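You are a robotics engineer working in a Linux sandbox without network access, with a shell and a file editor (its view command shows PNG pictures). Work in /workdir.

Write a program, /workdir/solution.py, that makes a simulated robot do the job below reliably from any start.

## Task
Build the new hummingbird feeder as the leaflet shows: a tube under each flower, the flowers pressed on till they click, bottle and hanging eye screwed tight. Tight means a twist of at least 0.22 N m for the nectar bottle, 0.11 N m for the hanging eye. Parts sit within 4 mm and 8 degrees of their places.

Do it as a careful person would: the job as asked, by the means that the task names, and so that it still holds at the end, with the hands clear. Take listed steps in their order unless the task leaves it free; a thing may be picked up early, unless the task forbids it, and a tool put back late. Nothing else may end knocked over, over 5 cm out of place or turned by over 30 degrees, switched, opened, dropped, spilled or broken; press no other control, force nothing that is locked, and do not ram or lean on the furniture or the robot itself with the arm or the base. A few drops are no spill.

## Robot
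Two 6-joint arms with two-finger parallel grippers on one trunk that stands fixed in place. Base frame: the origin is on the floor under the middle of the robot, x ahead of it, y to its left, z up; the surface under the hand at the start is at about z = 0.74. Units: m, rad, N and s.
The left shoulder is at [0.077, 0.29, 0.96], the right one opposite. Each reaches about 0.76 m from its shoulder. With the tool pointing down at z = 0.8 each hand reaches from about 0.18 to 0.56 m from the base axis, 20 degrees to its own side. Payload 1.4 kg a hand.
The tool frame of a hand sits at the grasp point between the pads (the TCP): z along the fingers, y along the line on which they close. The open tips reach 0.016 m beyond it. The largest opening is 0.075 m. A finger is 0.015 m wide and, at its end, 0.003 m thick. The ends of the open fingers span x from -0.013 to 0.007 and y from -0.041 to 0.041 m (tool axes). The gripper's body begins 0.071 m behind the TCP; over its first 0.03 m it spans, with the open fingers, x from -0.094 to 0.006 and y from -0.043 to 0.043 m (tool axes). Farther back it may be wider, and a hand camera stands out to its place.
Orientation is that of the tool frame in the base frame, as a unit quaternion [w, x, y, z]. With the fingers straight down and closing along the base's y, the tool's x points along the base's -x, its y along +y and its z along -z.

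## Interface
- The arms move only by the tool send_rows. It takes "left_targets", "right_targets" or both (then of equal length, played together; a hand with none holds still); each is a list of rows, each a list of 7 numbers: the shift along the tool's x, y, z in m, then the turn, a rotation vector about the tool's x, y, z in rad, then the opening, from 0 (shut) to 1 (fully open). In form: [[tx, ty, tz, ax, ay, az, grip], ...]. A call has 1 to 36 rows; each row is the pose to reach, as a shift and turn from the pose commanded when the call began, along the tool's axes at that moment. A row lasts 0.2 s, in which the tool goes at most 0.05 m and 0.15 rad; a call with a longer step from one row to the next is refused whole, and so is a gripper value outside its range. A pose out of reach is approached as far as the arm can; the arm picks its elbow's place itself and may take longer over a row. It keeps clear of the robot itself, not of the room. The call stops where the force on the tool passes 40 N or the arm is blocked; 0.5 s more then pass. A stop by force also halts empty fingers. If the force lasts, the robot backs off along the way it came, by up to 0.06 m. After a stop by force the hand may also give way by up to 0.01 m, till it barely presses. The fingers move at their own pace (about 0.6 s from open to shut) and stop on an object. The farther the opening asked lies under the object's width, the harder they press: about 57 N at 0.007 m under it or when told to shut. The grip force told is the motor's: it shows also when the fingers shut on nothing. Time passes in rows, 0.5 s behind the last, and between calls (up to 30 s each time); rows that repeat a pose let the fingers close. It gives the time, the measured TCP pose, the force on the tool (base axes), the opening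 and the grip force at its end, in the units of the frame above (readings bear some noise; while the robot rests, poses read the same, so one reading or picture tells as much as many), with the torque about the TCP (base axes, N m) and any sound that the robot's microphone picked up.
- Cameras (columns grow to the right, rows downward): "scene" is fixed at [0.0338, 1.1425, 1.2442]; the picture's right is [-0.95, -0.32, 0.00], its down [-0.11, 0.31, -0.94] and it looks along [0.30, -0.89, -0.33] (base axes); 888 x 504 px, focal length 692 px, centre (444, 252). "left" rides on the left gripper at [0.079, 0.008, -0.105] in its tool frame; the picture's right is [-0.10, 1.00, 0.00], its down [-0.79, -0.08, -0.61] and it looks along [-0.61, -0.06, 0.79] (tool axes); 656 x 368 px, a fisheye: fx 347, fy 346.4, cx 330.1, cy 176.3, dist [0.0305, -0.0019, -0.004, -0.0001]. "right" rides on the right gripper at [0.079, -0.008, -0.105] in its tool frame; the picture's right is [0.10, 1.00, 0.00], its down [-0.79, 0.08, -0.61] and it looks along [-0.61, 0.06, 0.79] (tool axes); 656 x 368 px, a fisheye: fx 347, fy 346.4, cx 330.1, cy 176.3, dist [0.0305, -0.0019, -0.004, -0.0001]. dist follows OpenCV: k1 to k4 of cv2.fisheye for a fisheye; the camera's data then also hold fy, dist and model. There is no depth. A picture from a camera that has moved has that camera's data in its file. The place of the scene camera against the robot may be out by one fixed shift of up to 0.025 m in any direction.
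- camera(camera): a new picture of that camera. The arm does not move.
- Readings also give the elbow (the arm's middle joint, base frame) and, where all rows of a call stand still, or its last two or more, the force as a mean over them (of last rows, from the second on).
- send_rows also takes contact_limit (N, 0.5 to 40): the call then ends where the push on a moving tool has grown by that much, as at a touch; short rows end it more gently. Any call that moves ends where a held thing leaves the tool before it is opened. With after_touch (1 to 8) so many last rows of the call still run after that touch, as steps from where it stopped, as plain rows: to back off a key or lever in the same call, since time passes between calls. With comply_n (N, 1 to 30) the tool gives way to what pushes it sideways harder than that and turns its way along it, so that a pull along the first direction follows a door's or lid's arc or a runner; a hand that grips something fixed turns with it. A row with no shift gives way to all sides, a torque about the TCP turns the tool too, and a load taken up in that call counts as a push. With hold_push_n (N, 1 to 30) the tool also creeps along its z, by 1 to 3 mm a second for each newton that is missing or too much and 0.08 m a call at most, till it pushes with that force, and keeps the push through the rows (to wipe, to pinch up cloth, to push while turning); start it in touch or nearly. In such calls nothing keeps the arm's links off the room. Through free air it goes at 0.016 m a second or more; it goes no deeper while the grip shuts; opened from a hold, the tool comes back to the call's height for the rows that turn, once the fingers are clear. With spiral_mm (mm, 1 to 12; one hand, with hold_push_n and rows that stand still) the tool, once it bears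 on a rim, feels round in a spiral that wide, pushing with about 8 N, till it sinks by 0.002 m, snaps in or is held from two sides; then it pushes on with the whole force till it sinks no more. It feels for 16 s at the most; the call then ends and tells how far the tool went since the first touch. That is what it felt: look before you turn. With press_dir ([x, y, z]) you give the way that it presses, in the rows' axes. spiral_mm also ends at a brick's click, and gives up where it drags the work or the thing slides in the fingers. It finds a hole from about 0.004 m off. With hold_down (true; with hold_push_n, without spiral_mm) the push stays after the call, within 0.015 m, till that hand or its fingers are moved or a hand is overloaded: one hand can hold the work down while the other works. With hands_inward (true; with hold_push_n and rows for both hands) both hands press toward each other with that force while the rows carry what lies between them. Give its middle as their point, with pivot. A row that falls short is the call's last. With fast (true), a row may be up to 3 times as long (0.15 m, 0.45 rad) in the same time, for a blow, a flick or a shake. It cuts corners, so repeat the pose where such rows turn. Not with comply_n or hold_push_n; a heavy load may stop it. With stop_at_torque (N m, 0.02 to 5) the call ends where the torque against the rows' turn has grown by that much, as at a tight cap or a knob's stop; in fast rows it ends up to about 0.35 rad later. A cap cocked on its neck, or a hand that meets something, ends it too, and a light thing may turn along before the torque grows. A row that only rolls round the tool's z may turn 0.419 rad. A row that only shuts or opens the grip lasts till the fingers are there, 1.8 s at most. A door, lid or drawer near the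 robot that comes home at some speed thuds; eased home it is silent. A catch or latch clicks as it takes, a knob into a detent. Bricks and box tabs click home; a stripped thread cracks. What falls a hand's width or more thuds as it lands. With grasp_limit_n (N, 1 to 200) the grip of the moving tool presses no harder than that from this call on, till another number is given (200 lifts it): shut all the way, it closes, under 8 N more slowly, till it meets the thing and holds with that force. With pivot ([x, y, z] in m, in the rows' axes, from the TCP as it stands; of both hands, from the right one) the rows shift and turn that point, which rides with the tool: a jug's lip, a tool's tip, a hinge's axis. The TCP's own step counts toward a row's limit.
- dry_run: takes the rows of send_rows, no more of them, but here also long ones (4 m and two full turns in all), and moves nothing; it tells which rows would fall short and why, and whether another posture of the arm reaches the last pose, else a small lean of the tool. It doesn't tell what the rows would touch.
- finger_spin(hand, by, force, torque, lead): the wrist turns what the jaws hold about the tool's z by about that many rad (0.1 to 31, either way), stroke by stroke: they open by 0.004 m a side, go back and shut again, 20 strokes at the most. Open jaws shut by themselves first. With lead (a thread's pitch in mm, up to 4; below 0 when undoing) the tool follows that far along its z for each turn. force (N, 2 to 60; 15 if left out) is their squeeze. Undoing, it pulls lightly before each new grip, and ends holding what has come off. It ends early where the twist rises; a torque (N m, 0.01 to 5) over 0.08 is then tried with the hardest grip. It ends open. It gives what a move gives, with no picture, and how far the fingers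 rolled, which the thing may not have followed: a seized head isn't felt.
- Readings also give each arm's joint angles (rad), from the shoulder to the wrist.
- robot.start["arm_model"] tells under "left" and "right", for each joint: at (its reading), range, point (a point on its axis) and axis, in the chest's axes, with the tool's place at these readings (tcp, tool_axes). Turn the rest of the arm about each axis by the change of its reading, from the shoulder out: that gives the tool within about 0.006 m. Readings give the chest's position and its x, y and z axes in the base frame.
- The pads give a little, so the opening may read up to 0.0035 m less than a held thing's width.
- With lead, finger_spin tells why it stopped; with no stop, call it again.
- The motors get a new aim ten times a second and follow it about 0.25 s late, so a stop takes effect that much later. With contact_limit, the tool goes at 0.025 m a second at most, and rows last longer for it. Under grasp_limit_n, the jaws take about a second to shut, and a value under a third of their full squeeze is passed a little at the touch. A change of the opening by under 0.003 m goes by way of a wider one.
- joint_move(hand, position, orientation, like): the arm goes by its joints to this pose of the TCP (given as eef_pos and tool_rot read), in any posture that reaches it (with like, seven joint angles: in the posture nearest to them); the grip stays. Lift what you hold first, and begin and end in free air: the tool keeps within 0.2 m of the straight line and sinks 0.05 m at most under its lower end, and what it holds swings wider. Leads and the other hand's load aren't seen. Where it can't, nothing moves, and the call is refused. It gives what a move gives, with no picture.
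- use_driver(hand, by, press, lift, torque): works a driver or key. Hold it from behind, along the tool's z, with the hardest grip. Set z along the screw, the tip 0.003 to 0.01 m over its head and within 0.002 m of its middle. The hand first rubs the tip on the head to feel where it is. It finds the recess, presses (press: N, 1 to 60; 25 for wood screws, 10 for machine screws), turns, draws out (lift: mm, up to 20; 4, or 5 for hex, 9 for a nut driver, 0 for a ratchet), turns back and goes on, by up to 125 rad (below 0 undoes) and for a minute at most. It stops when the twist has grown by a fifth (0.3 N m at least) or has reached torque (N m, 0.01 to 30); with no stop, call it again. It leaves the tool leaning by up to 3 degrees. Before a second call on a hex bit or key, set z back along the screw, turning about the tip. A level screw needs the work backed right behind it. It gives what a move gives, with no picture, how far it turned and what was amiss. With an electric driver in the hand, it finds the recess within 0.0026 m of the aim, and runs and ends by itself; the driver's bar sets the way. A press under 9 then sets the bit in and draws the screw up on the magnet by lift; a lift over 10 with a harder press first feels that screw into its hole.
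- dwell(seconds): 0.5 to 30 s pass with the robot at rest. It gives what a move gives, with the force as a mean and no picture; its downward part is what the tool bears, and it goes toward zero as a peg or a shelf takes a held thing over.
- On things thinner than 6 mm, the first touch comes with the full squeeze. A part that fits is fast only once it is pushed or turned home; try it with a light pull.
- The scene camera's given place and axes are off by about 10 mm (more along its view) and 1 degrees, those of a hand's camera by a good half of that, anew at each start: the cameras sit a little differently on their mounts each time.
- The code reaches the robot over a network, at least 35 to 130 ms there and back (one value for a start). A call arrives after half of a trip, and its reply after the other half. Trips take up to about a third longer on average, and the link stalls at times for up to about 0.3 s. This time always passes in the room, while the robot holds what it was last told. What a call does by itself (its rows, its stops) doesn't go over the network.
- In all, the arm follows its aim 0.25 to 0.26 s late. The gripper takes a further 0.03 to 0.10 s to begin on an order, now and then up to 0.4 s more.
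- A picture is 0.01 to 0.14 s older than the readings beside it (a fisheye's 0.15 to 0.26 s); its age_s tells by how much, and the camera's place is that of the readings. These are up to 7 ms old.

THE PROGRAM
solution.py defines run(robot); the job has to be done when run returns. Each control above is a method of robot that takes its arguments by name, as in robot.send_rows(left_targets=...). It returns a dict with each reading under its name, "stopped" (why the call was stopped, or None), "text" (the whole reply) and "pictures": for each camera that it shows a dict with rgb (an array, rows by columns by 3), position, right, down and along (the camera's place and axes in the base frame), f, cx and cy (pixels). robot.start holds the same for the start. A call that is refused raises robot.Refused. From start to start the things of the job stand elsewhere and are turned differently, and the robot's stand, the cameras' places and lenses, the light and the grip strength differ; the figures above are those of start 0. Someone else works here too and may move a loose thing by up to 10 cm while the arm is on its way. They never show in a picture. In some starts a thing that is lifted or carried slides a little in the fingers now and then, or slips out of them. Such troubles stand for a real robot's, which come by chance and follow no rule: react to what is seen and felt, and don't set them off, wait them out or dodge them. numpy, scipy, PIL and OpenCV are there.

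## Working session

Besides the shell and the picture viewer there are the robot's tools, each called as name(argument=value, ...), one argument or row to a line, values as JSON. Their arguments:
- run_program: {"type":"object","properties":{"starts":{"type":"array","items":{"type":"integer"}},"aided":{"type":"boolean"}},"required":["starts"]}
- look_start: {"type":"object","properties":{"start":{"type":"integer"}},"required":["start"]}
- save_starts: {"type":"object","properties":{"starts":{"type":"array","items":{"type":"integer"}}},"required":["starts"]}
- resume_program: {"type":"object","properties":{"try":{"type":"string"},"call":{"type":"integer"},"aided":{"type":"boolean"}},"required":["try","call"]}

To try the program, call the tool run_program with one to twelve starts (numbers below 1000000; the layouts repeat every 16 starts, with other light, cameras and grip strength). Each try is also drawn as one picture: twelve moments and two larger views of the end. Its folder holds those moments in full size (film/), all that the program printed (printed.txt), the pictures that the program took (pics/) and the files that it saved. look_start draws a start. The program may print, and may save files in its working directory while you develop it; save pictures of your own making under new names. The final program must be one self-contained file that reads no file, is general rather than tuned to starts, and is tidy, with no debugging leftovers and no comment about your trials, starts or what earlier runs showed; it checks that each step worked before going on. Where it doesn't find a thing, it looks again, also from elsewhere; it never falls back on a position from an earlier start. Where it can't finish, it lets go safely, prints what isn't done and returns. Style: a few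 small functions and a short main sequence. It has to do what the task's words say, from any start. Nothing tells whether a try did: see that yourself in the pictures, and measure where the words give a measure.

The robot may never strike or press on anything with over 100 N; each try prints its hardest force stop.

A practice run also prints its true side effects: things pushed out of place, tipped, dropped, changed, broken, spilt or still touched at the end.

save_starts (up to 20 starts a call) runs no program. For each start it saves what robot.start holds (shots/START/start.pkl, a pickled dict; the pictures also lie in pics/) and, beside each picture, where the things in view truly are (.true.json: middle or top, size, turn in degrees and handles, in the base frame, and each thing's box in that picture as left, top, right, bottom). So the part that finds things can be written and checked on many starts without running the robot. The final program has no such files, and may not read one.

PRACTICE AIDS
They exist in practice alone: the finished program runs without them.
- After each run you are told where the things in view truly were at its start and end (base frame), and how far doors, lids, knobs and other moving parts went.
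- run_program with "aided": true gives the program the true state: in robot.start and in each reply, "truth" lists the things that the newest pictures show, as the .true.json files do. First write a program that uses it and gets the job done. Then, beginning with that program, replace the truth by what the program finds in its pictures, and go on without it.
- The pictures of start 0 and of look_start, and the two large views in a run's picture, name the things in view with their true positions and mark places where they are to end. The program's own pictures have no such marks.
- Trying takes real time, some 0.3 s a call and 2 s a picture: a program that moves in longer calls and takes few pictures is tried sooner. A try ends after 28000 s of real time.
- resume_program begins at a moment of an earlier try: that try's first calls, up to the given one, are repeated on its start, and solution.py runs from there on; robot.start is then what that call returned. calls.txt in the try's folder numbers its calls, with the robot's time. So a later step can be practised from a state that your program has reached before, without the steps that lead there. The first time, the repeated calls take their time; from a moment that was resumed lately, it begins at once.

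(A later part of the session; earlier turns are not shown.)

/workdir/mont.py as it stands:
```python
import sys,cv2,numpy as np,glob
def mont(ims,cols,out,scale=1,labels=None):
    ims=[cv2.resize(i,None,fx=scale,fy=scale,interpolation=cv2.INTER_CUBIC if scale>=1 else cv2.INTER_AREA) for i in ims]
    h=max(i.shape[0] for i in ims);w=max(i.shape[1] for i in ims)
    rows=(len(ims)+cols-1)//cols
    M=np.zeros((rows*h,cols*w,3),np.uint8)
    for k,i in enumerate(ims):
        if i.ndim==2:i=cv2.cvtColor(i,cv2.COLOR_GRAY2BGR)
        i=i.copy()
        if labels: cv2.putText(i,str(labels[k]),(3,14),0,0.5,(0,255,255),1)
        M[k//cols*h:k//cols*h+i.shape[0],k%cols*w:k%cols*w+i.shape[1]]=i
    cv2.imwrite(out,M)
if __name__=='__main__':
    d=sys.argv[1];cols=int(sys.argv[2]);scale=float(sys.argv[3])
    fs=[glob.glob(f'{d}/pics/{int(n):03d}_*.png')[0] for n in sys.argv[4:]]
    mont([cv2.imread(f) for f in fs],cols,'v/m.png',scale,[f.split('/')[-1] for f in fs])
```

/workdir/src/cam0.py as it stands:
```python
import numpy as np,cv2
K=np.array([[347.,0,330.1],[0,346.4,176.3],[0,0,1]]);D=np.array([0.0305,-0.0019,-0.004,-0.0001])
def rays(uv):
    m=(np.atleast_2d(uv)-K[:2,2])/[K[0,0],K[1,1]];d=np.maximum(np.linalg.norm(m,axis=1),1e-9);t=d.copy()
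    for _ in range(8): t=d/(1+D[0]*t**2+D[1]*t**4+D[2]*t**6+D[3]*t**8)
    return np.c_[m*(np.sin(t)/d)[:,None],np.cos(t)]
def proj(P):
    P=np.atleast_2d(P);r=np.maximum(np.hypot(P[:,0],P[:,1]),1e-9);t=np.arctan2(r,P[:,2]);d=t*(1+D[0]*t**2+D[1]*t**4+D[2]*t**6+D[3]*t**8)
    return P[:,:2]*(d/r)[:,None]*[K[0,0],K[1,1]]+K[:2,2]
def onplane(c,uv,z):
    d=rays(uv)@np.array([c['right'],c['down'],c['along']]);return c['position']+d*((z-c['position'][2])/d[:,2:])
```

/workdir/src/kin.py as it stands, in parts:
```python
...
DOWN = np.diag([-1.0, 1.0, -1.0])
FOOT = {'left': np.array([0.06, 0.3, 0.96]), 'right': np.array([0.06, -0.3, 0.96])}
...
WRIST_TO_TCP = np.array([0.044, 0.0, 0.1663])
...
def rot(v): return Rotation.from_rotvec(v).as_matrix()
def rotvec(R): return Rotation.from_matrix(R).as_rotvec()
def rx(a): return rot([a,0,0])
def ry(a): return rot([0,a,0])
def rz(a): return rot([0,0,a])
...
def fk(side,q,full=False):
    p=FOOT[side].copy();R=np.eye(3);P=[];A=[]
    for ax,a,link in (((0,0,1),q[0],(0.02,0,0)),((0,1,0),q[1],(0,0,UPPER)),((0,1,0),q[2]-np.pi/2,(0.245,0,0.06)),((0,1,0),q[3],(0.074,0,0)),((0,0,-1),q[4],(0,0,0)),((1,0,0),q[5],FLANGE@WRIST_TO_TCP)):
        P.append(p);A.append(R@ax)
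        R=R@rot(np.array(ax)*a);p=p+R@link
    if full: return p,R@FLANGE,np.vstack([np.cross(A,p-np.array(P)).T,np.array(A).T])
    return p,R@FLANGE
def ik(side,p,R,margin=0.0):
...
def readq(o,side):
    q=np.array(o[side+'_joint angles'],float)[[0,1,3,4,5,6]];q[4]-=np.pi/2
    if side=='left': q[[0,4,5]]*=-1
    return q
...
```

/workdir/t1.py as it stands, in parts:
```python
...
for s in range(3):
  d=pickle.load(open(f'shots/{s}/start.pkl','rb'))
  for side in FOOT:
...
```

View /workdir/v/m.png

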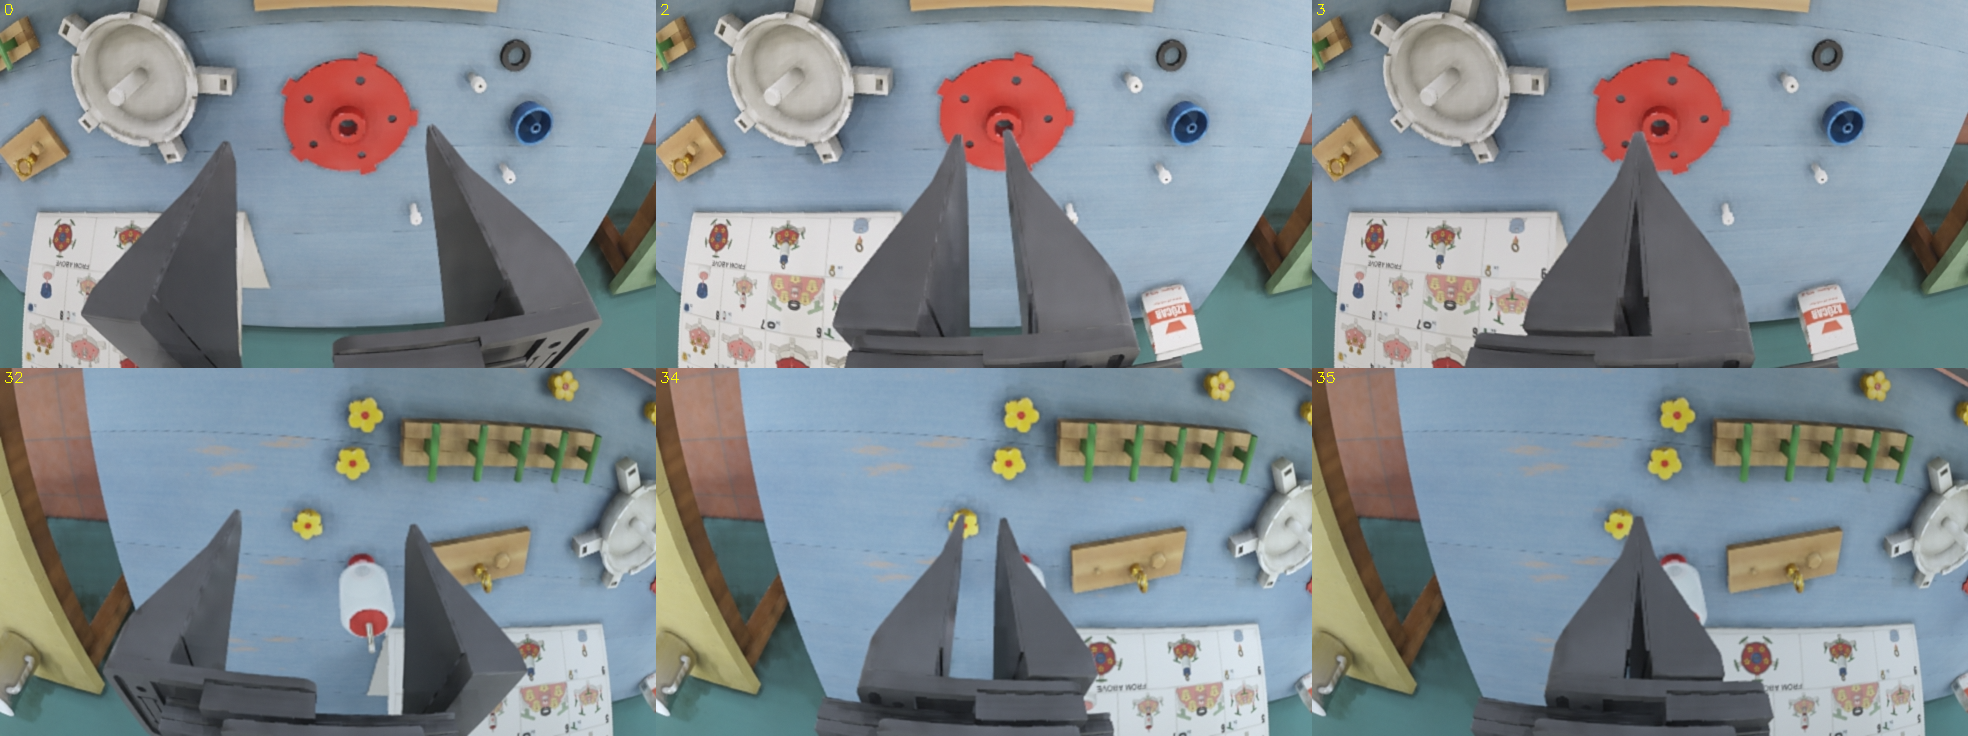

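```bash
cd /workdir && python3 - <<'E'
import sys;sys.path.insert(0,'src')
from kin import *
import pickle
L=pickle.load(open('runs/005_start8/log.pkl','rb'))
for i in (11,12,23,24,30,39,40): print(i,L[i]['qc'].round(2),readq(L[i]['o'],L[i]['side']).round(2),L[i]['o'][L[i]['side']+'_eef_pos'],L[i]['cam']['position'])
E
cat > solution.py <<'E'
import sys;sys.path.insert(0,'/workdir/src')
from kin import *
import pickle,time,re
def run(robot):
    side='right';q0=readq(robot.start,side);p0,R0=fk(side,q0)
    rng=np.random.default_rng(0);LOG=[];t=time.time()
    while len(LOG)<400 and time.time()-t<240:
        p=np.array([rng.uniform(0.16,0.45) if rng.random()<0.7 else rng.uniform(0.4,0.8),rng.uniform(-0.6,-0.05),rng.choice([0.755,0.77,0.8,0.85])])
        az=np.arctan2(*(p-FOOT[side])[[1,0]])
        R=rz(az+rng.uniform(-2.1,2.1))@ry(-rng.uniform(-0.9,1.1) if rng.random()<0.6 else 0)@DOWN
        q=ik(side,p,R,0.01)
        if q is None: continue
        qm=ik(side,FOOT[side]+[0.38*np.cos(az),0.38*np.sin(az),-0.03],rz(az)@DOWN)
        qs=[q0+(qm-q0)*(i+1)/4 for i in range(4)]+[qm+(q-qm)*(i+1)/32 for i in range(32)]
        rows=[]
        for qq in qs:
            pp,RR=fk(side,qq);rows.append([*(R0.T@(pp-p0)),*rotvec(R0.T@RR),1])
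        o=robot.dry_run(right_targets=rows)
        if len(LOG)<4: print({k:v for k,v in o.items() if k not in('truth',)})
        LOG.append((qs,o['text']))
    print(len(LOG),time.time()-t)
    pickle.dump(LOG,open('log.pkl','wb'))
E
```

```text
11 [-0.19  0.96  1.16  1.45 -0.17  0.36] [-0.19  0.93  1.18  1.43 -0.16  0.38] [0.4057, 0.2776, 0.8423] [0.3866 0.3012 0.9715]
12 [-0.09 -0.08  2.75 -0.03  0.   -0.  ] [-0.1  -0.03  2.7   0.04 -0.02  0.02] [0.2996, 0.2794, 0.7977] [0.1859 0.2989 0.8597]
23 [ 0.38  0.76  1.49  1.31 -0.17  0.35] [ 0.36  0.77  1.46  1.33 -0.17  0.35] [0.3258, 0.4473, 0.8481] [0.3004 0.4557 0.9781]
24 [ 0.49 -0.39  2.93  0.11  0.    0.  ] [ 0.44 -0.26  2.79  0.21 -0.05  0.02] [0.2339, 0.3922, 0.8124] [0.129  0.3477 0.8782]
30 [ 0.52  0.81  1.15  1.46  0.13 -0.44] [ 0.47  0.9   1.01  1.51  0.07 -0.42] [0.4064, 0.4426, 0.8799] [0.3764 0.4072 1.0047]
39 [-0.01  0.53  1.83  1.21 -0.16  0.33] [-0.01  0.5   1.85  1.18 -0.14  0.35] [0.2938, -0.2647, 0.8584] [ 0.2634 -0.2581  0.9874]
40 [ 0.12 -0.81  2.99  0.46  0.    0.  ] [ 0.04 -0.09  2.51  0.64 -0.08  0.13] [0.2397, -0.274, 0.8375] [ 0.1504 -0.2818  0.9348]
```

run_program(
  starts=[6],
  aided=true,
)

```text
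start 6: the program ran to its end; ended at 26 s after 400 calls; force stops 0; side effects: none; picture: runs/006_start6/film.png
truly, at the start (base frame, m): feeder basin middle [0.461, 0.042, 0.773], turned -171.0 degrees; feeder cover middle [0.71, 0.386, 0.751], turned -172.0 degrees; feed tube middle [0.413, 0.38, 0.756], turned 32.0 degrees; feeder perch middle [0.314, -0.169, 0.765], turned -93.0 degrees; feed tube middle [0.251, 0.229, 0.756], turned 74.0 degrees; feeder perch middle [0.312, -0.215, 0.765], turned -93.0 degrees; feed tube middle [0.25, 0.167, 0.756], turned -151.0 degrees; feeder perch middle [0.309, -0.261, 0.765], turned -93.0 degrees; feed tube middle [0.239, 0.291, 0.756], turned -58.0 degrees; feeder perch middle [0.306, -0.307, 0.765], turned -93.0 degrees; feed tube middle [0.492, 0.19, 0.756], turned 46.0 degrees; feeder perch middle [0.304, -0.352, 0.765], turned -93.0 degrees; seal ring middle [0.235, 0.387, 0.743], turned -110.0 degrees; ant moat middle [0.419, 0.454, 0.753], turned -88.0 degrees; feeder flower middle [0.442, -0.168, 0.75], turned -180.0 degrees; feeder flower middle [0.257, 0.093, 0.75], turned -131.0 degrees
truly, at the end (base frame, m): feeder basin middle [0.461, 0.042, 0.773], turned -171.0 degrees; feeder cover middle [0.71, 0.386, 0.751], turned -172.0 degrees; feed tube middle [0.413, 0.38, 0.756], turned 32.0 degrees; feeder perch middle [0.314, -0.169, 0.765], turned -93.0 degrees; feed tube middle [0.251, 0.229, 0.756], turned 74.0 degrees; feeder perch middle [0.312, -0.215, 0.765], turned -93.0 degrees; feed tube middle [0.25, 0.167, 0.756], turned -151.0 degrees; feeder perch middle [0.309, -0.261, 0.765], turned -93.0 degrees; feed tube middle [0.239, 0.291, 0.756], turned -58.0 degrees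; feeder perch middle [0.306, -0.307, 0.765], turned -93.0 degrees; feed tube middle [0.492, 0.19, 0.756], turned 46.0 degrees; feeder perch middle [0.304, -0.352, 0.765], turned -93.0 degrees; seal ring middle [0.235, 0.387, 0.743], turned -110.0 degrees; ant moat middle [0.419, 0.454, 0.753], turned -88.0 degrees; feeder flower middle [0.442, -0.168, 0.75], turned -180.0 degrees; feeder flower middle [0.257, 0.093, 0.75], turned -131.0 degrees
{'stopped': None, 'text': 'every row is in reach', 'every row is in reach': '', 'pictures': {}}
{'stopped': None, 'text': 'every row is in reach', 'every row is in reach': '', 'pictures': {}}
{'stopped': None, 'text': 'every row is in reach', 'every row is in reach': '', 'pictures': {}}
{'stopped': None, 'text': 'every row is in reach', 'every row is in reach': '', 'pictures': {}}
400 63.55212426185608
```

```bash
cd /workdir && python3 - <<'E'
import sys;sys.path.insert(0,'src')
from kin import *
import pickle,re
np.set_printoptions(precision=3,suppress=True,linewidth=200)
L=pickle.load(open('runs/006_start6/log.pkl','rb'))
bad=[l for l in L if 'every' not in l[1]];print(len(bad));print(bad[0][1]);print(bad[1][1])
def pts(q):
    p,R=fk('right',q);return p,p+R@[0.079,-0.008,-0.105],p-R@WRIST_TO_TCP,min((p+R@[x,y,-0.075])[0] for x in (0.006,-0.094) for y in (-.07,.07))
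for qs,t in bad[:26]:
    k=int(re.search(r'rows? (\d+)',t).group(1))-1
    print(k,qs[k].round(2),*pts(qs[k])[:3],'%.3f'%pts(qs[k])[3],'body' if 'body' in t else t[-90:])
ok=np.array([np.r_[np.concatenate(pts(l[0][-1])[:3]),pts(l[0][-1])[3]] for l in L if 'every' in l[1]])
print(ok[np.argsort(ok[:,3])[:6]]);print(ok[np.argsort(ok[:,6])[:4]]);print(ok[np.argsort(ok[:,9])[:4]])
E
```

```text
60
right hand would fall short: row 30, 31, 32, 33, 34, 35, 36 (row 30: the arm would meet the robot's body; short by 0.007 m and 0.052 rad; no clear posture reaches the last pose from here)
right hand would fall short: row 30, 31, 32, 33, 34, 35, 36 (row 30: the arm would meet the robot's body; short by 0.009 m and 0.035 rad; no clear posture reaches the last pose from here; it does with the tool turned by [-0.192, 0.489, 0.0] rad about the base axes)
29 [-1.1  -0.07  2.39  0.93 -0.22  0.87] [ 0.197 -0.418  0.875] [ 0.205 -0.365  0.995] [ 0.156 -0.49   1.026] 0.086 body
29 [0.97 0.37 2.27 0.26 0.16 0.46] [ 0.237 -0.052  0.777] [ 0.146 -0.106  0.855] [ 0.23  -0.05   0.948] 0.180 body
34 [-0.61 -0.07  2.43  0.83 -0.    0.07] [ 0.194 -0.39   0.854] [ 0.132 -0.349  0.963] [ 0.235 -0.423  1.018] 0.148 body
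25 [ 1.08  0.5   1.96  0.68  0.   -0.46] [ 0.223 -0.037  0.799] [ 0.228 -0.116  0.904] [0.224 0.007 0.965] 0.153 body
34 [ 0.93  0.48  2.46  0.35  0.38 -1.12] [ 0.255 -0.201  0.757] [ 0.276 -0.224  0.885] [ 0.201 -0.109  0.892] 0.137 body
34 [ 0.73  0.27  2.67 -0.29 -0.6  -0.78] [ 0.222 -0.061  0.77 ] [ 0.244 -0.189  0.792] [ 0.234 -0.143  0.921] 0.153 body
31 [-0.3   0.05  2.75  0.34  0.    1.27] [ 0.223 -0.306  0.772] [ 0.215 -0.227  0.877] [ 0.223 -0.35   0.938] 0.153 body
33 [-0.95  0.24  2.5   0.42 -0.03  1.19] [ 0.223 -0.449  0.777] [ 0.257 -0.38   0.885] [ 0.196 -0.49   0.942] 0.112 body
32 [0.87 0.31 2.34 0.22 0.1  0.31] [ 0.253 -0.077  0.78 ] [ 0.166 -0.138  0.858] [ 0.247 -0.079  0.952] 0.193 body
35 [-0.54  0.1   2.54  0.55 -0.02  0.39] [ 0.213 -0.369  0.8  ] [ 0.162 -0.314  0.909] [ 0.244 -0.41   0.964] 0.155 body
31 [-0.83  0.23  2.45  0.49 -0.04  0.73] [ 0.222 -0.424  0.785] [ 0.213 -0.351  0.894] [ 0.222 -0.477  0.949] 0.152 body
31 [ 0.82  0.52  2.27  0.73  0.19 -0.4 ] [ 0.211 -0.21   0.777] [ 0.206 -0.239  0.906] [ 0.241 -0.106  0.911] 0.150 body
32 [ 0.9  -0.17  2.45  0.55 -0.1  -0.26] [ 0.202 -0.115  0.863] [ 0.169 -0.218  0.938] [ 0.2   -0.126  1.035] 0.127 body
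33 [ 1.06  0.61  2.09  0.56  0.28 -1.09] [ 0.272 -0.092  0.762] [ 0.301 -0.126  0.886] [ 0.218 -0.019  0.908] 0.150 body
31 [ 0.82  0.63  1.77  1.29 -0.11  0.15] [ 0.197 -0.119  0.853] [ 0.193 -0.135  0.984] [ 0.298 -0.047  0.972] 0.184 body
34 [ 0.47  0.06  2.4   0.88 -0.79 -1.8 ] [ 0.202 -0.13   0.851] [ 0.285 -0.231  0.867] [ 0.259 -0.2    0.998] 0.143 body
34 [-0.7   0.19  2.55  0.39 -0.06 -1.36] [ 0.203 -0.463  0.774] [ 0.14  -0.522  0.873] [ 0.229 -0.443  0.943] 0.152 body
34 [-0.09 -0.39  2.87  0.35 -0.18 -0.48] [ 0.216 -0.304  0.807] [ 0.119 -0.357  0.877] [ 0.201 -0.312  0.978] 0.158 body
33 [-0.47 -0.36  2.58  0.82  0.08  0.65] [ 0.198 -0.355  0.863] [ 0.151 -0.276  0.957] [ 0.209 -0.375  1.033] 0.128 body
17 [ 1.25  0.68  1.57  1.11  0.31 -0.38] [ 0.225 -0.011  0.846] [ 0.214 -0.055  0.97 ] [0.185 0.078 0.988] 0.134 body
34 [0.3  0.14 2.75 0.25 0.   0.9 ] [ 0.192 -0.223  0.758] [ 0.123 -0.185  0.863] [ 0.228 -0.248  0.925] 0.147 body
26 [ 1.03  0.08  2.32  0.75  0.   -1.18] [ 0.215 -0.12   0.844] [ 0.269 -0.178  0.949] [ 0.189 -0.084  1.01 ] 0.103 body
31 [-1.01  0.06  2.29  0.92 -0.08  0.48] [ 0.185 -0.436  0.863] [ 0.171 -0.375  0.979] [ 0.188 -0.505  1.021] 0.115 body
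20 [1.13 0.45 1.9  0.74 0.16 0.66] [ 0.199 -0.001  0.824] [ 0.116 -0.043  0.918] [0.21  0.022 0.995] 0.150 body
29 [-0.68  0.17  2.56  0.41  0.    0.58] [ 0.215 -0.395  0.779] [ 0.183 -0.322  0.884] [ 0.228 -0.437  0.945] 0.146 body
30 [ 0.87  0.3   2.41  0.43  0.   -0.82] [ 0.23  -0.149  0.774] [ 0.247 -0.227  0.879] [ 0.224 -0.105  0.94 ] 0.149 body
[[ 0.164 -0.524  0.8    0.067 -0.548  0.885  0.171 -0.523  0.972  0.131]
 [ 0.202 -0.571  0.755  0.08  -0.617  0.767  0.114 -0.599  0.9    0.125]
 [ 0.224 -0.283  0.85   0.119 -0.22   0.898  0.183 -0.255  1.015  0.148]
 [ 0.175 -0.587  0.77   0.119 -0.531  0.875  0.203 -0.621  0.936  0.117]
 [ 0.203 -0.552  0.85   0.124 -0.555  0.955  0.247 -0.554  1.016  0.193]
 [ 0.236 -0.559  0.755  0.129 -0.485  0.774  0.169 -0.506  0.904  0.148]]
[[ 0.229 -0.552  0.8    0.216 -0.547  0.931  0.091 -0.591  0.894  0.094]
 [ 0.202 -0.571  0.755  0.08  -0.617  0.767  0.114 -0.599  0.9    0.125]
 [ 0.169 -0.575  0.8    0.243 -0.548  0.905  0.126 -0.587  0.966  0.06 ]
 [ 0.208 -0.555  0.77   0.261 -0.537  0.889  0.132 -0.569  0.924  0.089]]
[[ 0.166 -0.478  0.755  0.21  -0.411  0.86   0.138 -0.512  0.921  0.053]
 [ 0.169 -0.575  0.8    0.243 -0.548  0.905  0.126 -0.587  0.966  0.06 ]
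 [ 0.18  -0.562  0.77   0.226 -0.48   0.862  0.169 -0.577  0.941  0.076]
 [ 0.172 -0.497  0.85   0.178 -0.417  0.955  0.164 -0.54   1.016  0.086]]
```

```bash
cd /workdir
python3 - <<'E'
import pickle,cv2,numpy as np
from mont import *
L=pickle.load(open('runs/005_start8/log.pkl','rb'))
def g(im): return (255*(im/255.)**0.6).astype(np.uint8)
a=cv2.resize(g(L[32]['cam']['rgb'][120:,80:560,::-1]),None,fx=3,fy=3,interpolation=cv2.INTER_CUBIC)
b=cv2.resize(g(pickle.load(open('shots/8/start.pkl','rb'))['pictures']['scene']['rgb'][0:290,370:740,::-1]),None,fx=2.5,fy=2.5,interpolation=cv2.INTER_CUBIC)
mont([a,b],1,'v/m.png')
E
```

```text
(no output)
```

View /workdir/v/m.png

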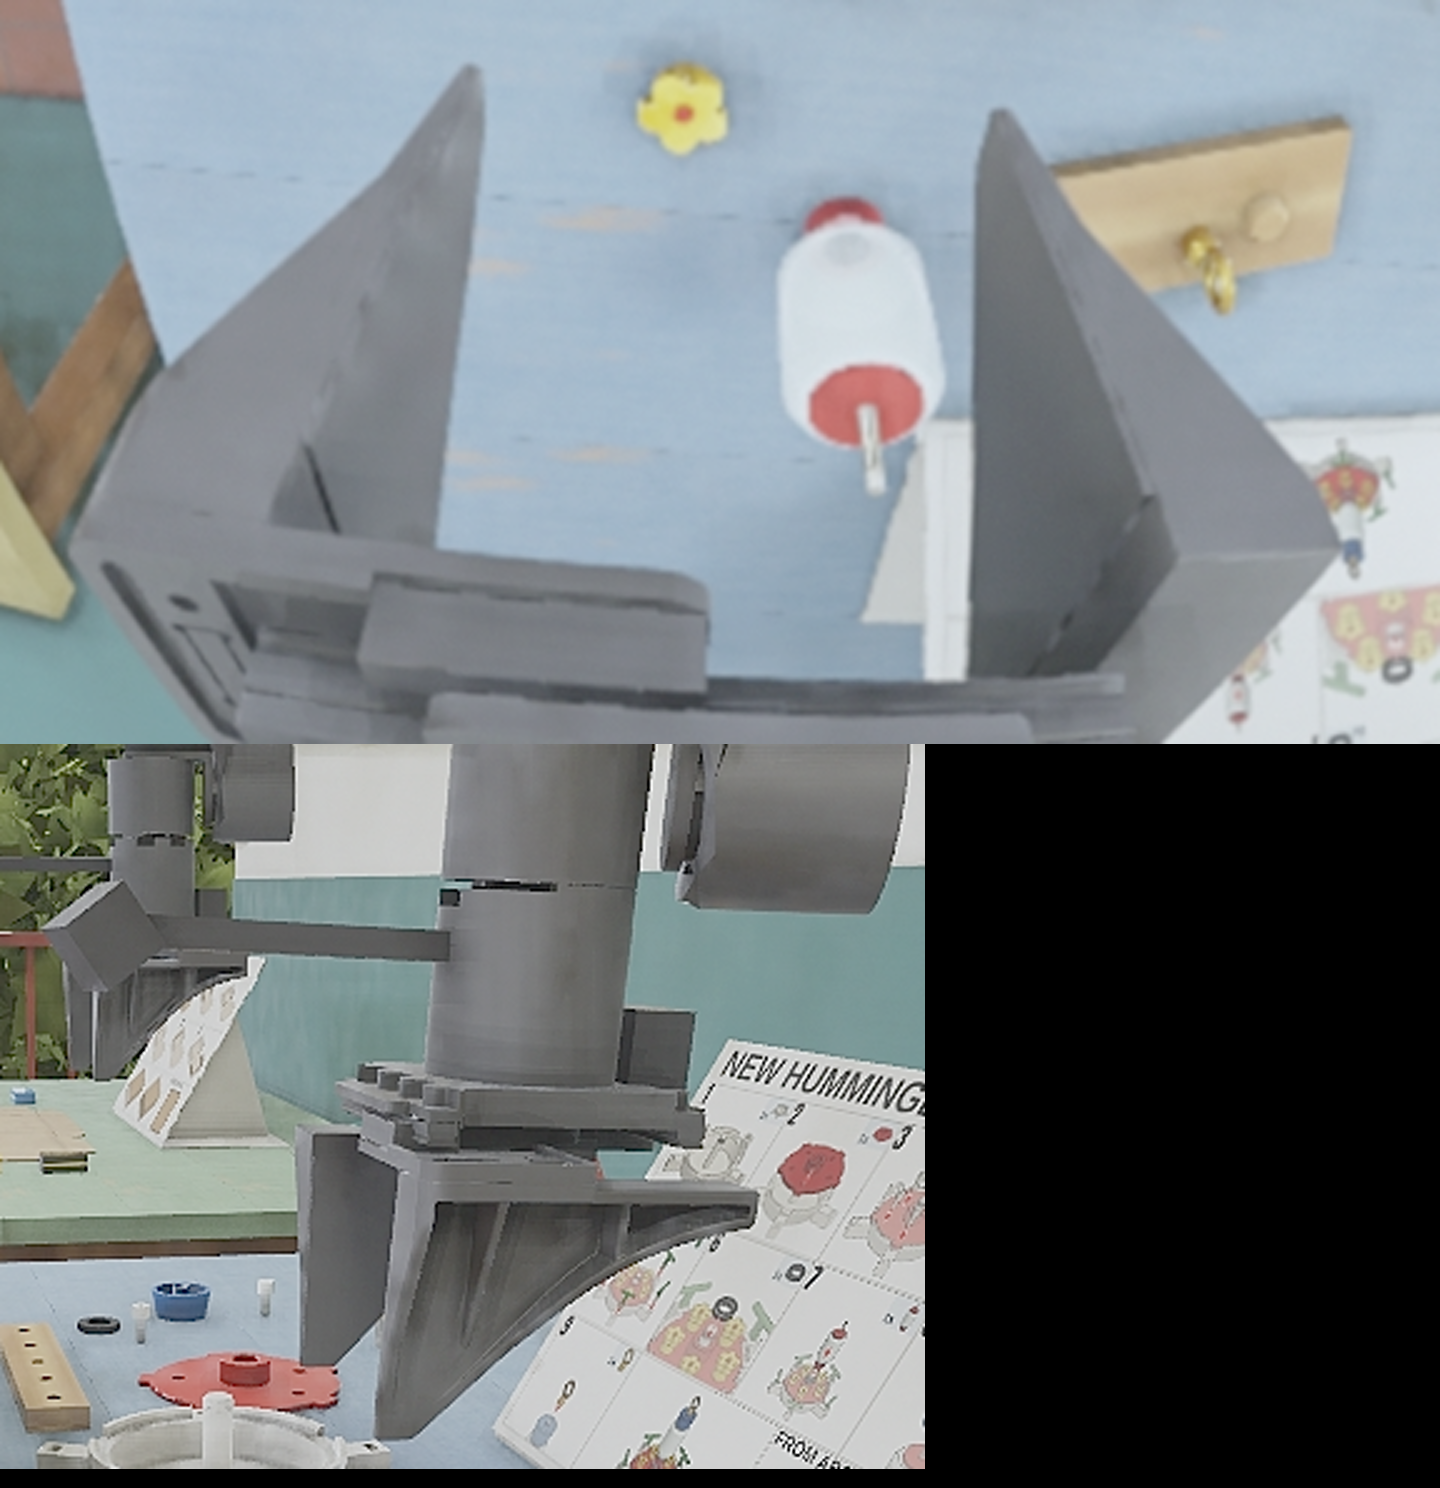

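```bash
cd /workdir && cat > src/vis.py <<'E'
import numpy as np,cv2
from kin import *
from cam0 import rays,proj
TABLE,WHITE,RED,YELLOW,GREEN,BLACK,BLUE,BRASS,WOOD,HAND,GLASS,STEEL,SHADE=range(13)
def pose(p=(0,0,0),R=None):
    T=np.eye(4);T[:3,3]=p
    if R is not None:T[:3,:3]=R
    return T
def apply(T,P): return P@T[:3,:3].T+T[:3,3]
inv=np.linalg.inv
def unit(v): return v/np.maximum(np.linalg.norm(v,axis=-1,keepdims=True),1e-12)
def arc(r,a0=0,a1=2*np.pi,n=32):
    a=np.linspace(a0,a1,n,endpoint=abs(a1-a0)<6.28);return np.c_[np.cos(a),np.sin(a)]*np.reshape(r,(-1,1))
def loft(colour,levels,T=np.eye(4)):
    return np.broadcast_to(colour,len(levels)-1),apply(T,np.array([np.c_[xy,np.full(len(xy),z)] for xy,z in levels]))
def lathe(colour,profile,T=np.eye(4),n=32): return loft(colour,[(arc(r,n=n),z) for r,z in profile],T)
def rect(x0,x1,y0,y1): return np.array([[x0,y0],[x1,y0],[x1,y1],[x0,y1]],float)
def slab(colour,outline,z0,z1,T=np.eye(4),hole=None):
    mid=outline*0+outline.mean(0) if hole is None else hole
    return loft(colour,[(mid,z0),(outline,z0),(outline,z1),(mid,z1)]+([] if hole is None else [(mid,z0),(outline,z0)]),T)
class Mesh:
    def __init__(s,pieces):
        V,Q,C,E=[],[],[],[];nv=nq=0
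        for colour,rings in pieces:
            k,n=rings.shape[:2];a=nv+np.arange(k*n).reshape(k,n);b=np.roll(a,-1,1);f=nq+np.arange((k-1)*n).reshape(k-1,n)
            V.append(rings.reshape(-1,3));Q.append(np.stack([a[:-1],b[:-1],b[1:],a[1:]],-1).reshape(-1,4));C.append(np.repeat(colour,n))
            E+=[np.stack([a[1:-1],b[1:-1],f[:-1],f[1:]],-1).reshape(-1,4),np.stack([a[:-1],a[1:],np.roll(f,1,1),f],-1).reshape(-1,4)]
            nv+=k*n;nq+=(k-1)*n
        s.V,s.Q,s.C,s.E=np.vstack(V)/1000,np.vstack(Q),np.concatenate(C),np.vstack(E)
    def front(s,V):
        q=V[s.Q];return (np.cross(q[:,2]-q[:,0],q[:,3]-q[:,1])*q.mean(1)).sum(1)<-1e-15
    def cast(s,V,d):
        depth,colour=np.full(len(d),np.inf),np.zeros(len(d),int)
        axis=unit(V.mean(0));near=np.flatnonzero(d@axis>=(unit(V)@axis).min())
        f=s.front(V);a,b,c=V[np.vstack([s.Q[f][:,[0,1,2]],s.Q[f][:,[0,2,3]]])].transpose(1,0,2)
        det=(a*np.cross(b,c)).sum(1);ok=det<-1e-15
        if len(near) and ok.any():
            w=[d[near].astype('f')@(np.cross(u,v)[ok]/det[ok,None]).astype('f').T for u,v in ((b,c),(c,a),(a,b))]
            close=(w[0]+w[1]+w[2])*(np.minimum(np.minimum(w[0],w[1]),w[2])>=-1e-3)
            depth[near]=1/np.maximum(close.max(1),1e-9);colour[near]=np.tile(s.C[f],2)[ok][close.argmax(1)]
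        return depth,colour
    def outline(s,V,step):
        f=s.front(V);i,j,g,h=s.E.T;e=s.E[(f[g]!=f[h])|(f[g]&(s.C[g]!=s.C[h]))]
        end=np.r_[0,np.cumsum(np.minimum(np.linalg.norm(proj(V[e[:,0]])-proj(V[e[:,1]]),axis=1),300))]
        at=np.interp(np.arange(step/2,end[-1],step),end,np.arange(len(end)));e=e[at.astype(int)]
        return e[:,0],e[:,1],(at%1)[:,None]
def cast(scene,d):
    hits=np.array([m.cast(V,d) for m,V in scene]);k=hits[:,0].argmin(0);depth,colour=hits[k,:,np.arange(len(d))].T
    return np.where(depth<9,k,-1),depth,np.where(depth<9,colour,TABLE).astype(int)
def edges(scene,step=3):
    """visible outline samples: body, i, j, t, uv, outward normal, inner colour, outer colour"""
    S=[]
    for k,(m,V) in enumerate(scene):
        i,j,t=m.outline(V,step);P=V[i]*(1-t)+V[j]*t;S.append((np.full(len(i),k),i,j,t,P,unit(V[j]-V[i])))
    k,i,j,t,P,D=map(np.concatenate,zip(*S));uv=proj(P);n=unit(proj(P+D*1e-5)-uv)[:,::-1]*[1,-1]
    ok=((uv>4)&(uv<[651,363])).all(1);k,i,j,t,P,uv,n=(a[ok] for a in (k,i,j,t,P,uv,n))
    b,dep,col=(a.reshape(4,-1) for a in cast(scene,rays(np.vstack([uv+n*s for s in (-1.8,-.3,.3,1.8)]))))
    own=(b[1:3]==k)&(abs(dep[1:3]-np.linalg.norm(P,axis=1))<0.006)
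    flip=own[1]&(~own[0]);n[flip]*=-1;col[:,flip]=col[::-1,flip]
    ok=own.any(0)&(col[0]==col[1])&(col[2]==col[3])&(col[1]!=col[2])&(dep[1:3].min(0)>np.linalg.norm(P,axis=1)-0.006)
    return tuple(a[ok] for a in (k,i,j,t,uv,n,col[0],col[3]))
def strip(img,uv,n,s):
    p=(uv[:,None]+n[:,None]*s[...,None]).astype('f');return cv2.remap(img,p[...,0],p[...,1],cv2.INTER_LINEAR,borderMode=cv2.BORDER_REPLICATE)
def refine(rgb,uv,n,off):
    s=np.arange(-2.5,2.6,0.5)
    for _ in range(2):
        c=strip(rgb,uv,n,off[:,None]+s);way=unit(c[:,-3:].mean(1)-c[:,:3].mean(1))
        g=np.maximum((np.diff(c,axis=1)*way[:,None]).sum(2),0)**2+1e-9;off=off+g@(s[1:]-0.25)/g.sum(1)
    return off,np.linalg.norm(c[:,-2]-c[:,1],axis=1)
E
cat > src/shapes0.py <<'E'
from vis import *
P0=dict(
finger=dict(xf=6.,z0=16.,z1=8.,z2=-10.,z3=-45.,z4=-60.,o0=3.,o1=5.5,o2=9.,o3=24.,o4=24.5,b0=-3.,b1=-13.,b2=-30.,b3=-70.,i0=0.,i1=0.,i2=0.3,i3=1.),
tube=dict(rs=3.7,rh=7.,zh=20.,top=32.,c=0.6,cs=0.5,ch=0.5,rb=2.),
ring=dict(ro=17.3,ri=10.,h=7.,c=0.6),
moat=dict(r0=22.,r1=26.,h=27.,c=0.7),
flower=dict(rs=11.,zp=14.,zt=18.,d=9.5,rp=6.3,rc=4.,zc=19.3,c=1.),
perch=dict(r=4.,l=28.,t=2.5,w=6.5,z=38.,c=0.6),
cover=dict(r=72.,t=4.,rt=80.,wt=9.,rh=19.,h=22.,ri=9.,d=50.,ro=4.5),
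basin=dict(r0=60.,r1=74.,z1=18.,r2=78.,z2=36.,z3=42.,a1=114.,aw=11.,za0=0.,za=20.,s0=99.,s1=107.,sw=7.,gap=0.14,rp=7.5,zp=65.,rl=78.),
bottle=dict(rc=15.,zc=13.,rn=14.,rb=27.,z1=32.,z2=92.,rt=20.,z3=100.,rd=19.,z4=103.,rr=3.,z5=140.),
eye=dict(rb=7.,zb=12.,R=10.,r=2.5,zr=25.,c=1.,rn=3.,zn=15.),
)
FIVE=[pose(R=rz(k*2*np.pi/5)) for k in range(5)]
def pieces(kind,p):
    g=type('P',(),p)
    if kind in('finger','finger2'):
        lv=[(g.z4,-90,2,g.o4),(g.z3,g.b3,g.i3,g.o3),(g.z2,g.b2,g.i2,g.o2),(g.z1,g.b1,g.i1,g.o1),(g.z0,g.b0,g.i0,g.o0)]
        lv=[(np.array([[b,i],[g.xf,i],[g.xf,o],[b,i+1.]]),z) for z,b,i,o in lv]
        if kind=='finger2': lv=[(a[::-1]*[1,-1],z) for a,z in lv]
        return [loft(HAND,[(lv[0][0]*0+lv[0][0].mean(0),lv[0][1])]+lv+[(lv[-1][0]*0+lv[-1][0].mean(0),lv[-1][1])])]
    if kind=='tube': return [lathe([WHITE]*8+[SHADE],[(0,0),(g.rs-g.cs,0),(g.rs,g.cs),(g.rs,g.zh),(g.rh-g.ch,g.zh),(g.rh,g.zh+g.ch),(g.rh,g.top-g.c),(g.rh-g.c,g.top),(g.rb,g.top),(0,g.top)])]
    if kind=='ring': return [lathe(BLACK,[(14,0),(g.ro-g.c,0),(g.ro,g.c),(g.ro,g.h-g.c),(g.ro-g.c,g.h),(g.ri,g.h),(g.ri,0),(14,0)])]
    if kind=='moat': return [lathe(BLUE,[(0,0),(g.r0,0),(g.r1,g.h-g.c),(g.r1-g.c,g.h),(0,g.h)])]
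    if kind=='flower':
        a=(np.arange(60)*np.pi/30+np.pi/5)%(2*np.pi/5)-np.pi/5;f=lambda rp:arc(g.d*np.cos(a)+np.sqrt(np.maximum(rp**2-(g.d*np.sin(a))**2,.5)),n=60);o=f(g.rp)
        return [slab(YELLOW,arc(g.rs),0,g.zp),loft(YELLOW,[(o*0,g.zp),(o,g.zp),(o,g.zt-g.c),(o-unit(o)*g.c,g.zt),(o*0,g.zt)]),slab(RED,arc(g.rc,n=16),g.zt,g.zc)]
    if kind=='perch': return [slab(GREEN,rect(-g.t,g.t,-g.w,g.w),0,g.z),lathe(GREEN,[(0,-g.l),(g.r-g.c,-g.l),(g.r,g.c-g.l),(g.r,g.l-g.c),(g.r-g.c,g.l),(0,g.l)],pose([0,0,g.z],rx(np.pi/2)),n=20)]
    if kind=='cover':
        a=np.arcsin(g.wt/g.r);e=np.pi/5;side=np.linspace(15,g.r,7)[1:-1,None]*[np.cos(e),-np.sin(e)]
        o=np.vstack([arc(15,e,-e,4),side,arc(g.r,-e,-a,7),[[g.rt,-g.wt],[g.rt,0],[g.rt,g.wt]],arc(g.r,a,e,7),side[::-1]*[1,-1]])
        h=np.unwrap(np.arctan2(o[:,1],o[:,0]-g.d));h=np.sort(h);h=np.c_[np.cos(h),np.sin(h)]*g.ro+[g.d,0]
        return [slab(RED,o,0,g.t,T,h) for T in FIVE]+[slab(RED,arc(g.rh),0,g.h,hole=arc(g.ri))]
    if kind=='basin':
        out=[lathe(WHITE,[(0,0),(g.r0,0),(g.r1,g.z1),(g.r2,g.z2),(66,g.z2),(55,5),(0,5)],n=60),slab(WHITE,arc(g.rp,n=20),0,g.zp)]
        for T in FIVE:
            out.append(slab([WHITE]*3+[SHADE,WHITE],rect(60,g.a1,-g.aw,g.aw),g.za0,g.za,T,rect(g.s0,g.s1,-g.sw,g.sw)))
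            out.append(slab(SHADE,rect(g.s0-1,g.s1+1,-g.sw-1,g.sw+1),g.za0+1,g.za0+2,T))
            out.append(slab(WHITE,np.vstack([arc(g.rl,g.gap,2*np.pi/5-g.gap,9),arc(g.rl-4,2*np.pi/5-g.gap,g.gap,9)]),g.z2,g.z3,T))
        return out
    if kind=='bottle': return [lathe([RED]*3+[GLASS]*4+[RED]*2+[STEEL]*2,[(0,0),(g.rc,0),(g.rc,g.zc),(g.rn,g.zc),(g.rb,g.z1),(g.rb,g.z2),(g.rt,g.z3),(g.rd,g.z3),(g.rd,g.z4),(g.rr,g.z4),(g.rr,g.z5),(0,g.z5)])]
    if kind=='eye':
        a=np.linspace(0,2*np.pi,13)
        return [lathe(BRASS,[(0,0),(g.rb,0),(g.rb,g.zb),(g.rn,g.zn),(0,g.zn)]),lathe(BRASS,list(zip(g.R+g.r*np.sin(a),-g.r*np.cos(a))),pose([0,0,g.zr],ry(np.pi/2)))]
MOUNT={s:pose([0.0795,0.008*k,-0.1055],ry(-0.6566)@np.eye(3)) for s,k in (('left',1),('right',-1))}
for s,k in (('left',1),('right',-1)):
    MOUNT[s][:3,:3]=rz(0.098*k)@ry(-0.6585)@rz(np.pi/2)
E
cat > fitfinger.py <<'E'
import sys;sys.path.insert(0,'src')
from shapes0 import *
from mont import *
import pickle,json
np.set_printoptions(precision=2,suppress=True,linewidth=200)
print(MOUNT['left'].round(3).tolist())
L=pickle.load(open('runs/005_start8/log.pkl','rb'))
pics=[]
for s in range(16):
    d=pickle.load(open(f'shots/{s}/start.pkl','rb'))
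    for side in FOOT: pics.append(((s,side),d['pictures'][side]['rgb'],d[side+'_width']))
pics+=[((8,l['side']),l['cam']['rgb'],l['o'][l['side']+'_width']) for l in L if l['tag']=='fingers' and 0.01<l['o'][l['side']+'_width']<0.07]*3
keys=sorted(set(p[0] for p in pics));X={k:np.zeros(6) for k in keys};par=dict(P0['finger']);names=[n for n in par if n not in('xf','z4')]
def cam(k,x): return inv(MOUNT[k[1]]@pose(x[:3],rot(x[3:])))
def verts(par,w): return [Mesh(pieces(n,par)).V+[0,sg*w/2,0] for n,sg in (('finger',1),('finger2',-1))]
for it,rng in enumerate((30,20,12,8,5,4,4,3,3)):
    M=[Mesh(pieces(n,par)) for n in ('finger','finger2')];N=len(names)+6*len(keys);H=np.zeros((N,N));G=np.zeros(N);res=[];ims=[]
    dV=[np.array(verts({**par,n:par[n]+0.01},0))-np.array(verts(par,0)) for n in names]
    for key,rgb,w in pics:
        V=np.array(verts(par,w));T=cam(key,X[key]);k,i,j,t,uv,n,ci,co=edges([(M[a],apply(T,V[a])) for a in (0,1)])
        P=V[k,i]*(1-t)+V[k,j]*t;f=rgb.astype('f');hsv=cv2.cvtColor(rgb,cv2.COLOR_RGB2HSV)
        dark=((hsv[...,2]<125)&(f.max(2)-f.min(2)<24)).astype('f');s=np.arange(-rng-3,rng+4.);c=strip(dark,uv,n,np.tile(s,(len(uv),1)))
        sc=c[:,0:-6]+c[:,1:-5]+c[:,2:-4]-c[:,4:-2]-c[:,5:-1]-c[:,6:]-abs(s[3:-3])*0.01;off,con=refine(f,uv,n,s[3:-3][sc.argmax(1)])
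        ok=(sc.max(1)>2)&(con>25)&(P[:,2]>-0.057)&((P[:,0]>0)|(P[:,2]>-0.012))
        J=np.zeros((len(P),N))
        for a in range(len(names)): J[:,a]=((proj(apply(T,P+dV[a][k,i]*(1-t)+dV[a][k,j]*t))-uv)*n).sum(1)/0.01
        b=len(names)+6*keys.index(key)
        for a in range(6): J[:,b+a]=((proj(apply(cam(key,X[key]+np.eye(6)[a]*1e-5),P))-uv)*n).sum(1)/1e-5
        wt=ok/(1+(off/(rng/4))**2)/max(1,rng/4)**2;H+=J.T@(J*wt[:,None]);G+=J.T@(off*wt);res+=list(off[ok])
        if len(ims)<4:
            im=cv2.resize(rgb[:,:,::-1],None,fx=2,fy=2)
            for u,o in zip(uv,ok): cv2.circle(im,tuple((u*2+.5).round().astype(int)),1,(0,255,0) if o else (0,0,255),-1)
            ims.append(im[200:,130:1250])
    for a,nm in enumerate(names): sd=0.3 if nm in('z0','i0') else 4;H[a,a]+=1/sd**2;G[a]+=(P0['finger'][nm]-par[nm])/sd**2
    for a,key in enumerate(keys):
        b=len(names)+6*a;w=1/np.array([.003]*3+[.007]*3)**2;H[b:b+6,b:b+6]+=np.diag(w);G[b:b+6]-=w*X[key]
    dx=np.linalg.solve(H,G)
    for a,nm in enumerate(names): par[nm]+=dx[a]
    for a,key in enumerate(keys): X[key]+=dx[len(names)+6*a:][:6]
    print(rng,len(res),np.median(np.abs(res)).round(2))
print({k:round(float(v),2) for k,v in par.items()});A=np.array(list(X.values()))*1000;print(A.mean(0),A.std(0));print(X[8,'left']*1000,X[8,'right']*1000)
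pickle.dump((par,X),open('finger.pkl','wb'));mont(ims,2,'v/m.png',0.8)
E
time python3 fitfinger.py
```

```text
[[-0.098, -0.787, -0.609, 0.08], [0.995, -0.077, -0.06, 0.008], [0.0, -0.612, 0.791, -0.106], [0.0, 0.0, 0.0, 1.0]]
30 8251 7.7
20 8621 0.85
12 8590 0.31
8 8613 0.23
5 8596 0.2
4 8542 0.18
4 8583 0.17
3 8538 0.17
3 8510 0.15
{'xf': 6.0, 'z0': 15.59, 'z1': 1.96, 'z2': -11.38, 'z3': -47.88, 'z4': -60.0, 'o0': 2.77, 'o1': 5.18, 'o2': 7.58, 'o3': 22.76, 'o4': 25.74, 'b0': -5.05, 'b1': -17.19, 'b2': -29.31, 'b3': -69.91, 'i0': 0.07, 'i1': 0.06, 'i2': 0.85, 'i3': 1.8}
[ 0.17 -0.23  1.68  1.33  1.53  1.95] [3.22 2.8  6.77 5.23 5.03 6.11]
[ 1.46  0.7  14.05  0.2  -4.89 -5.82] [ 1.42 -1.55 -8.58 12.51  6.56  1.65]
real	0m8.908s
user	0m17.076s
sys	0m0.260s
```

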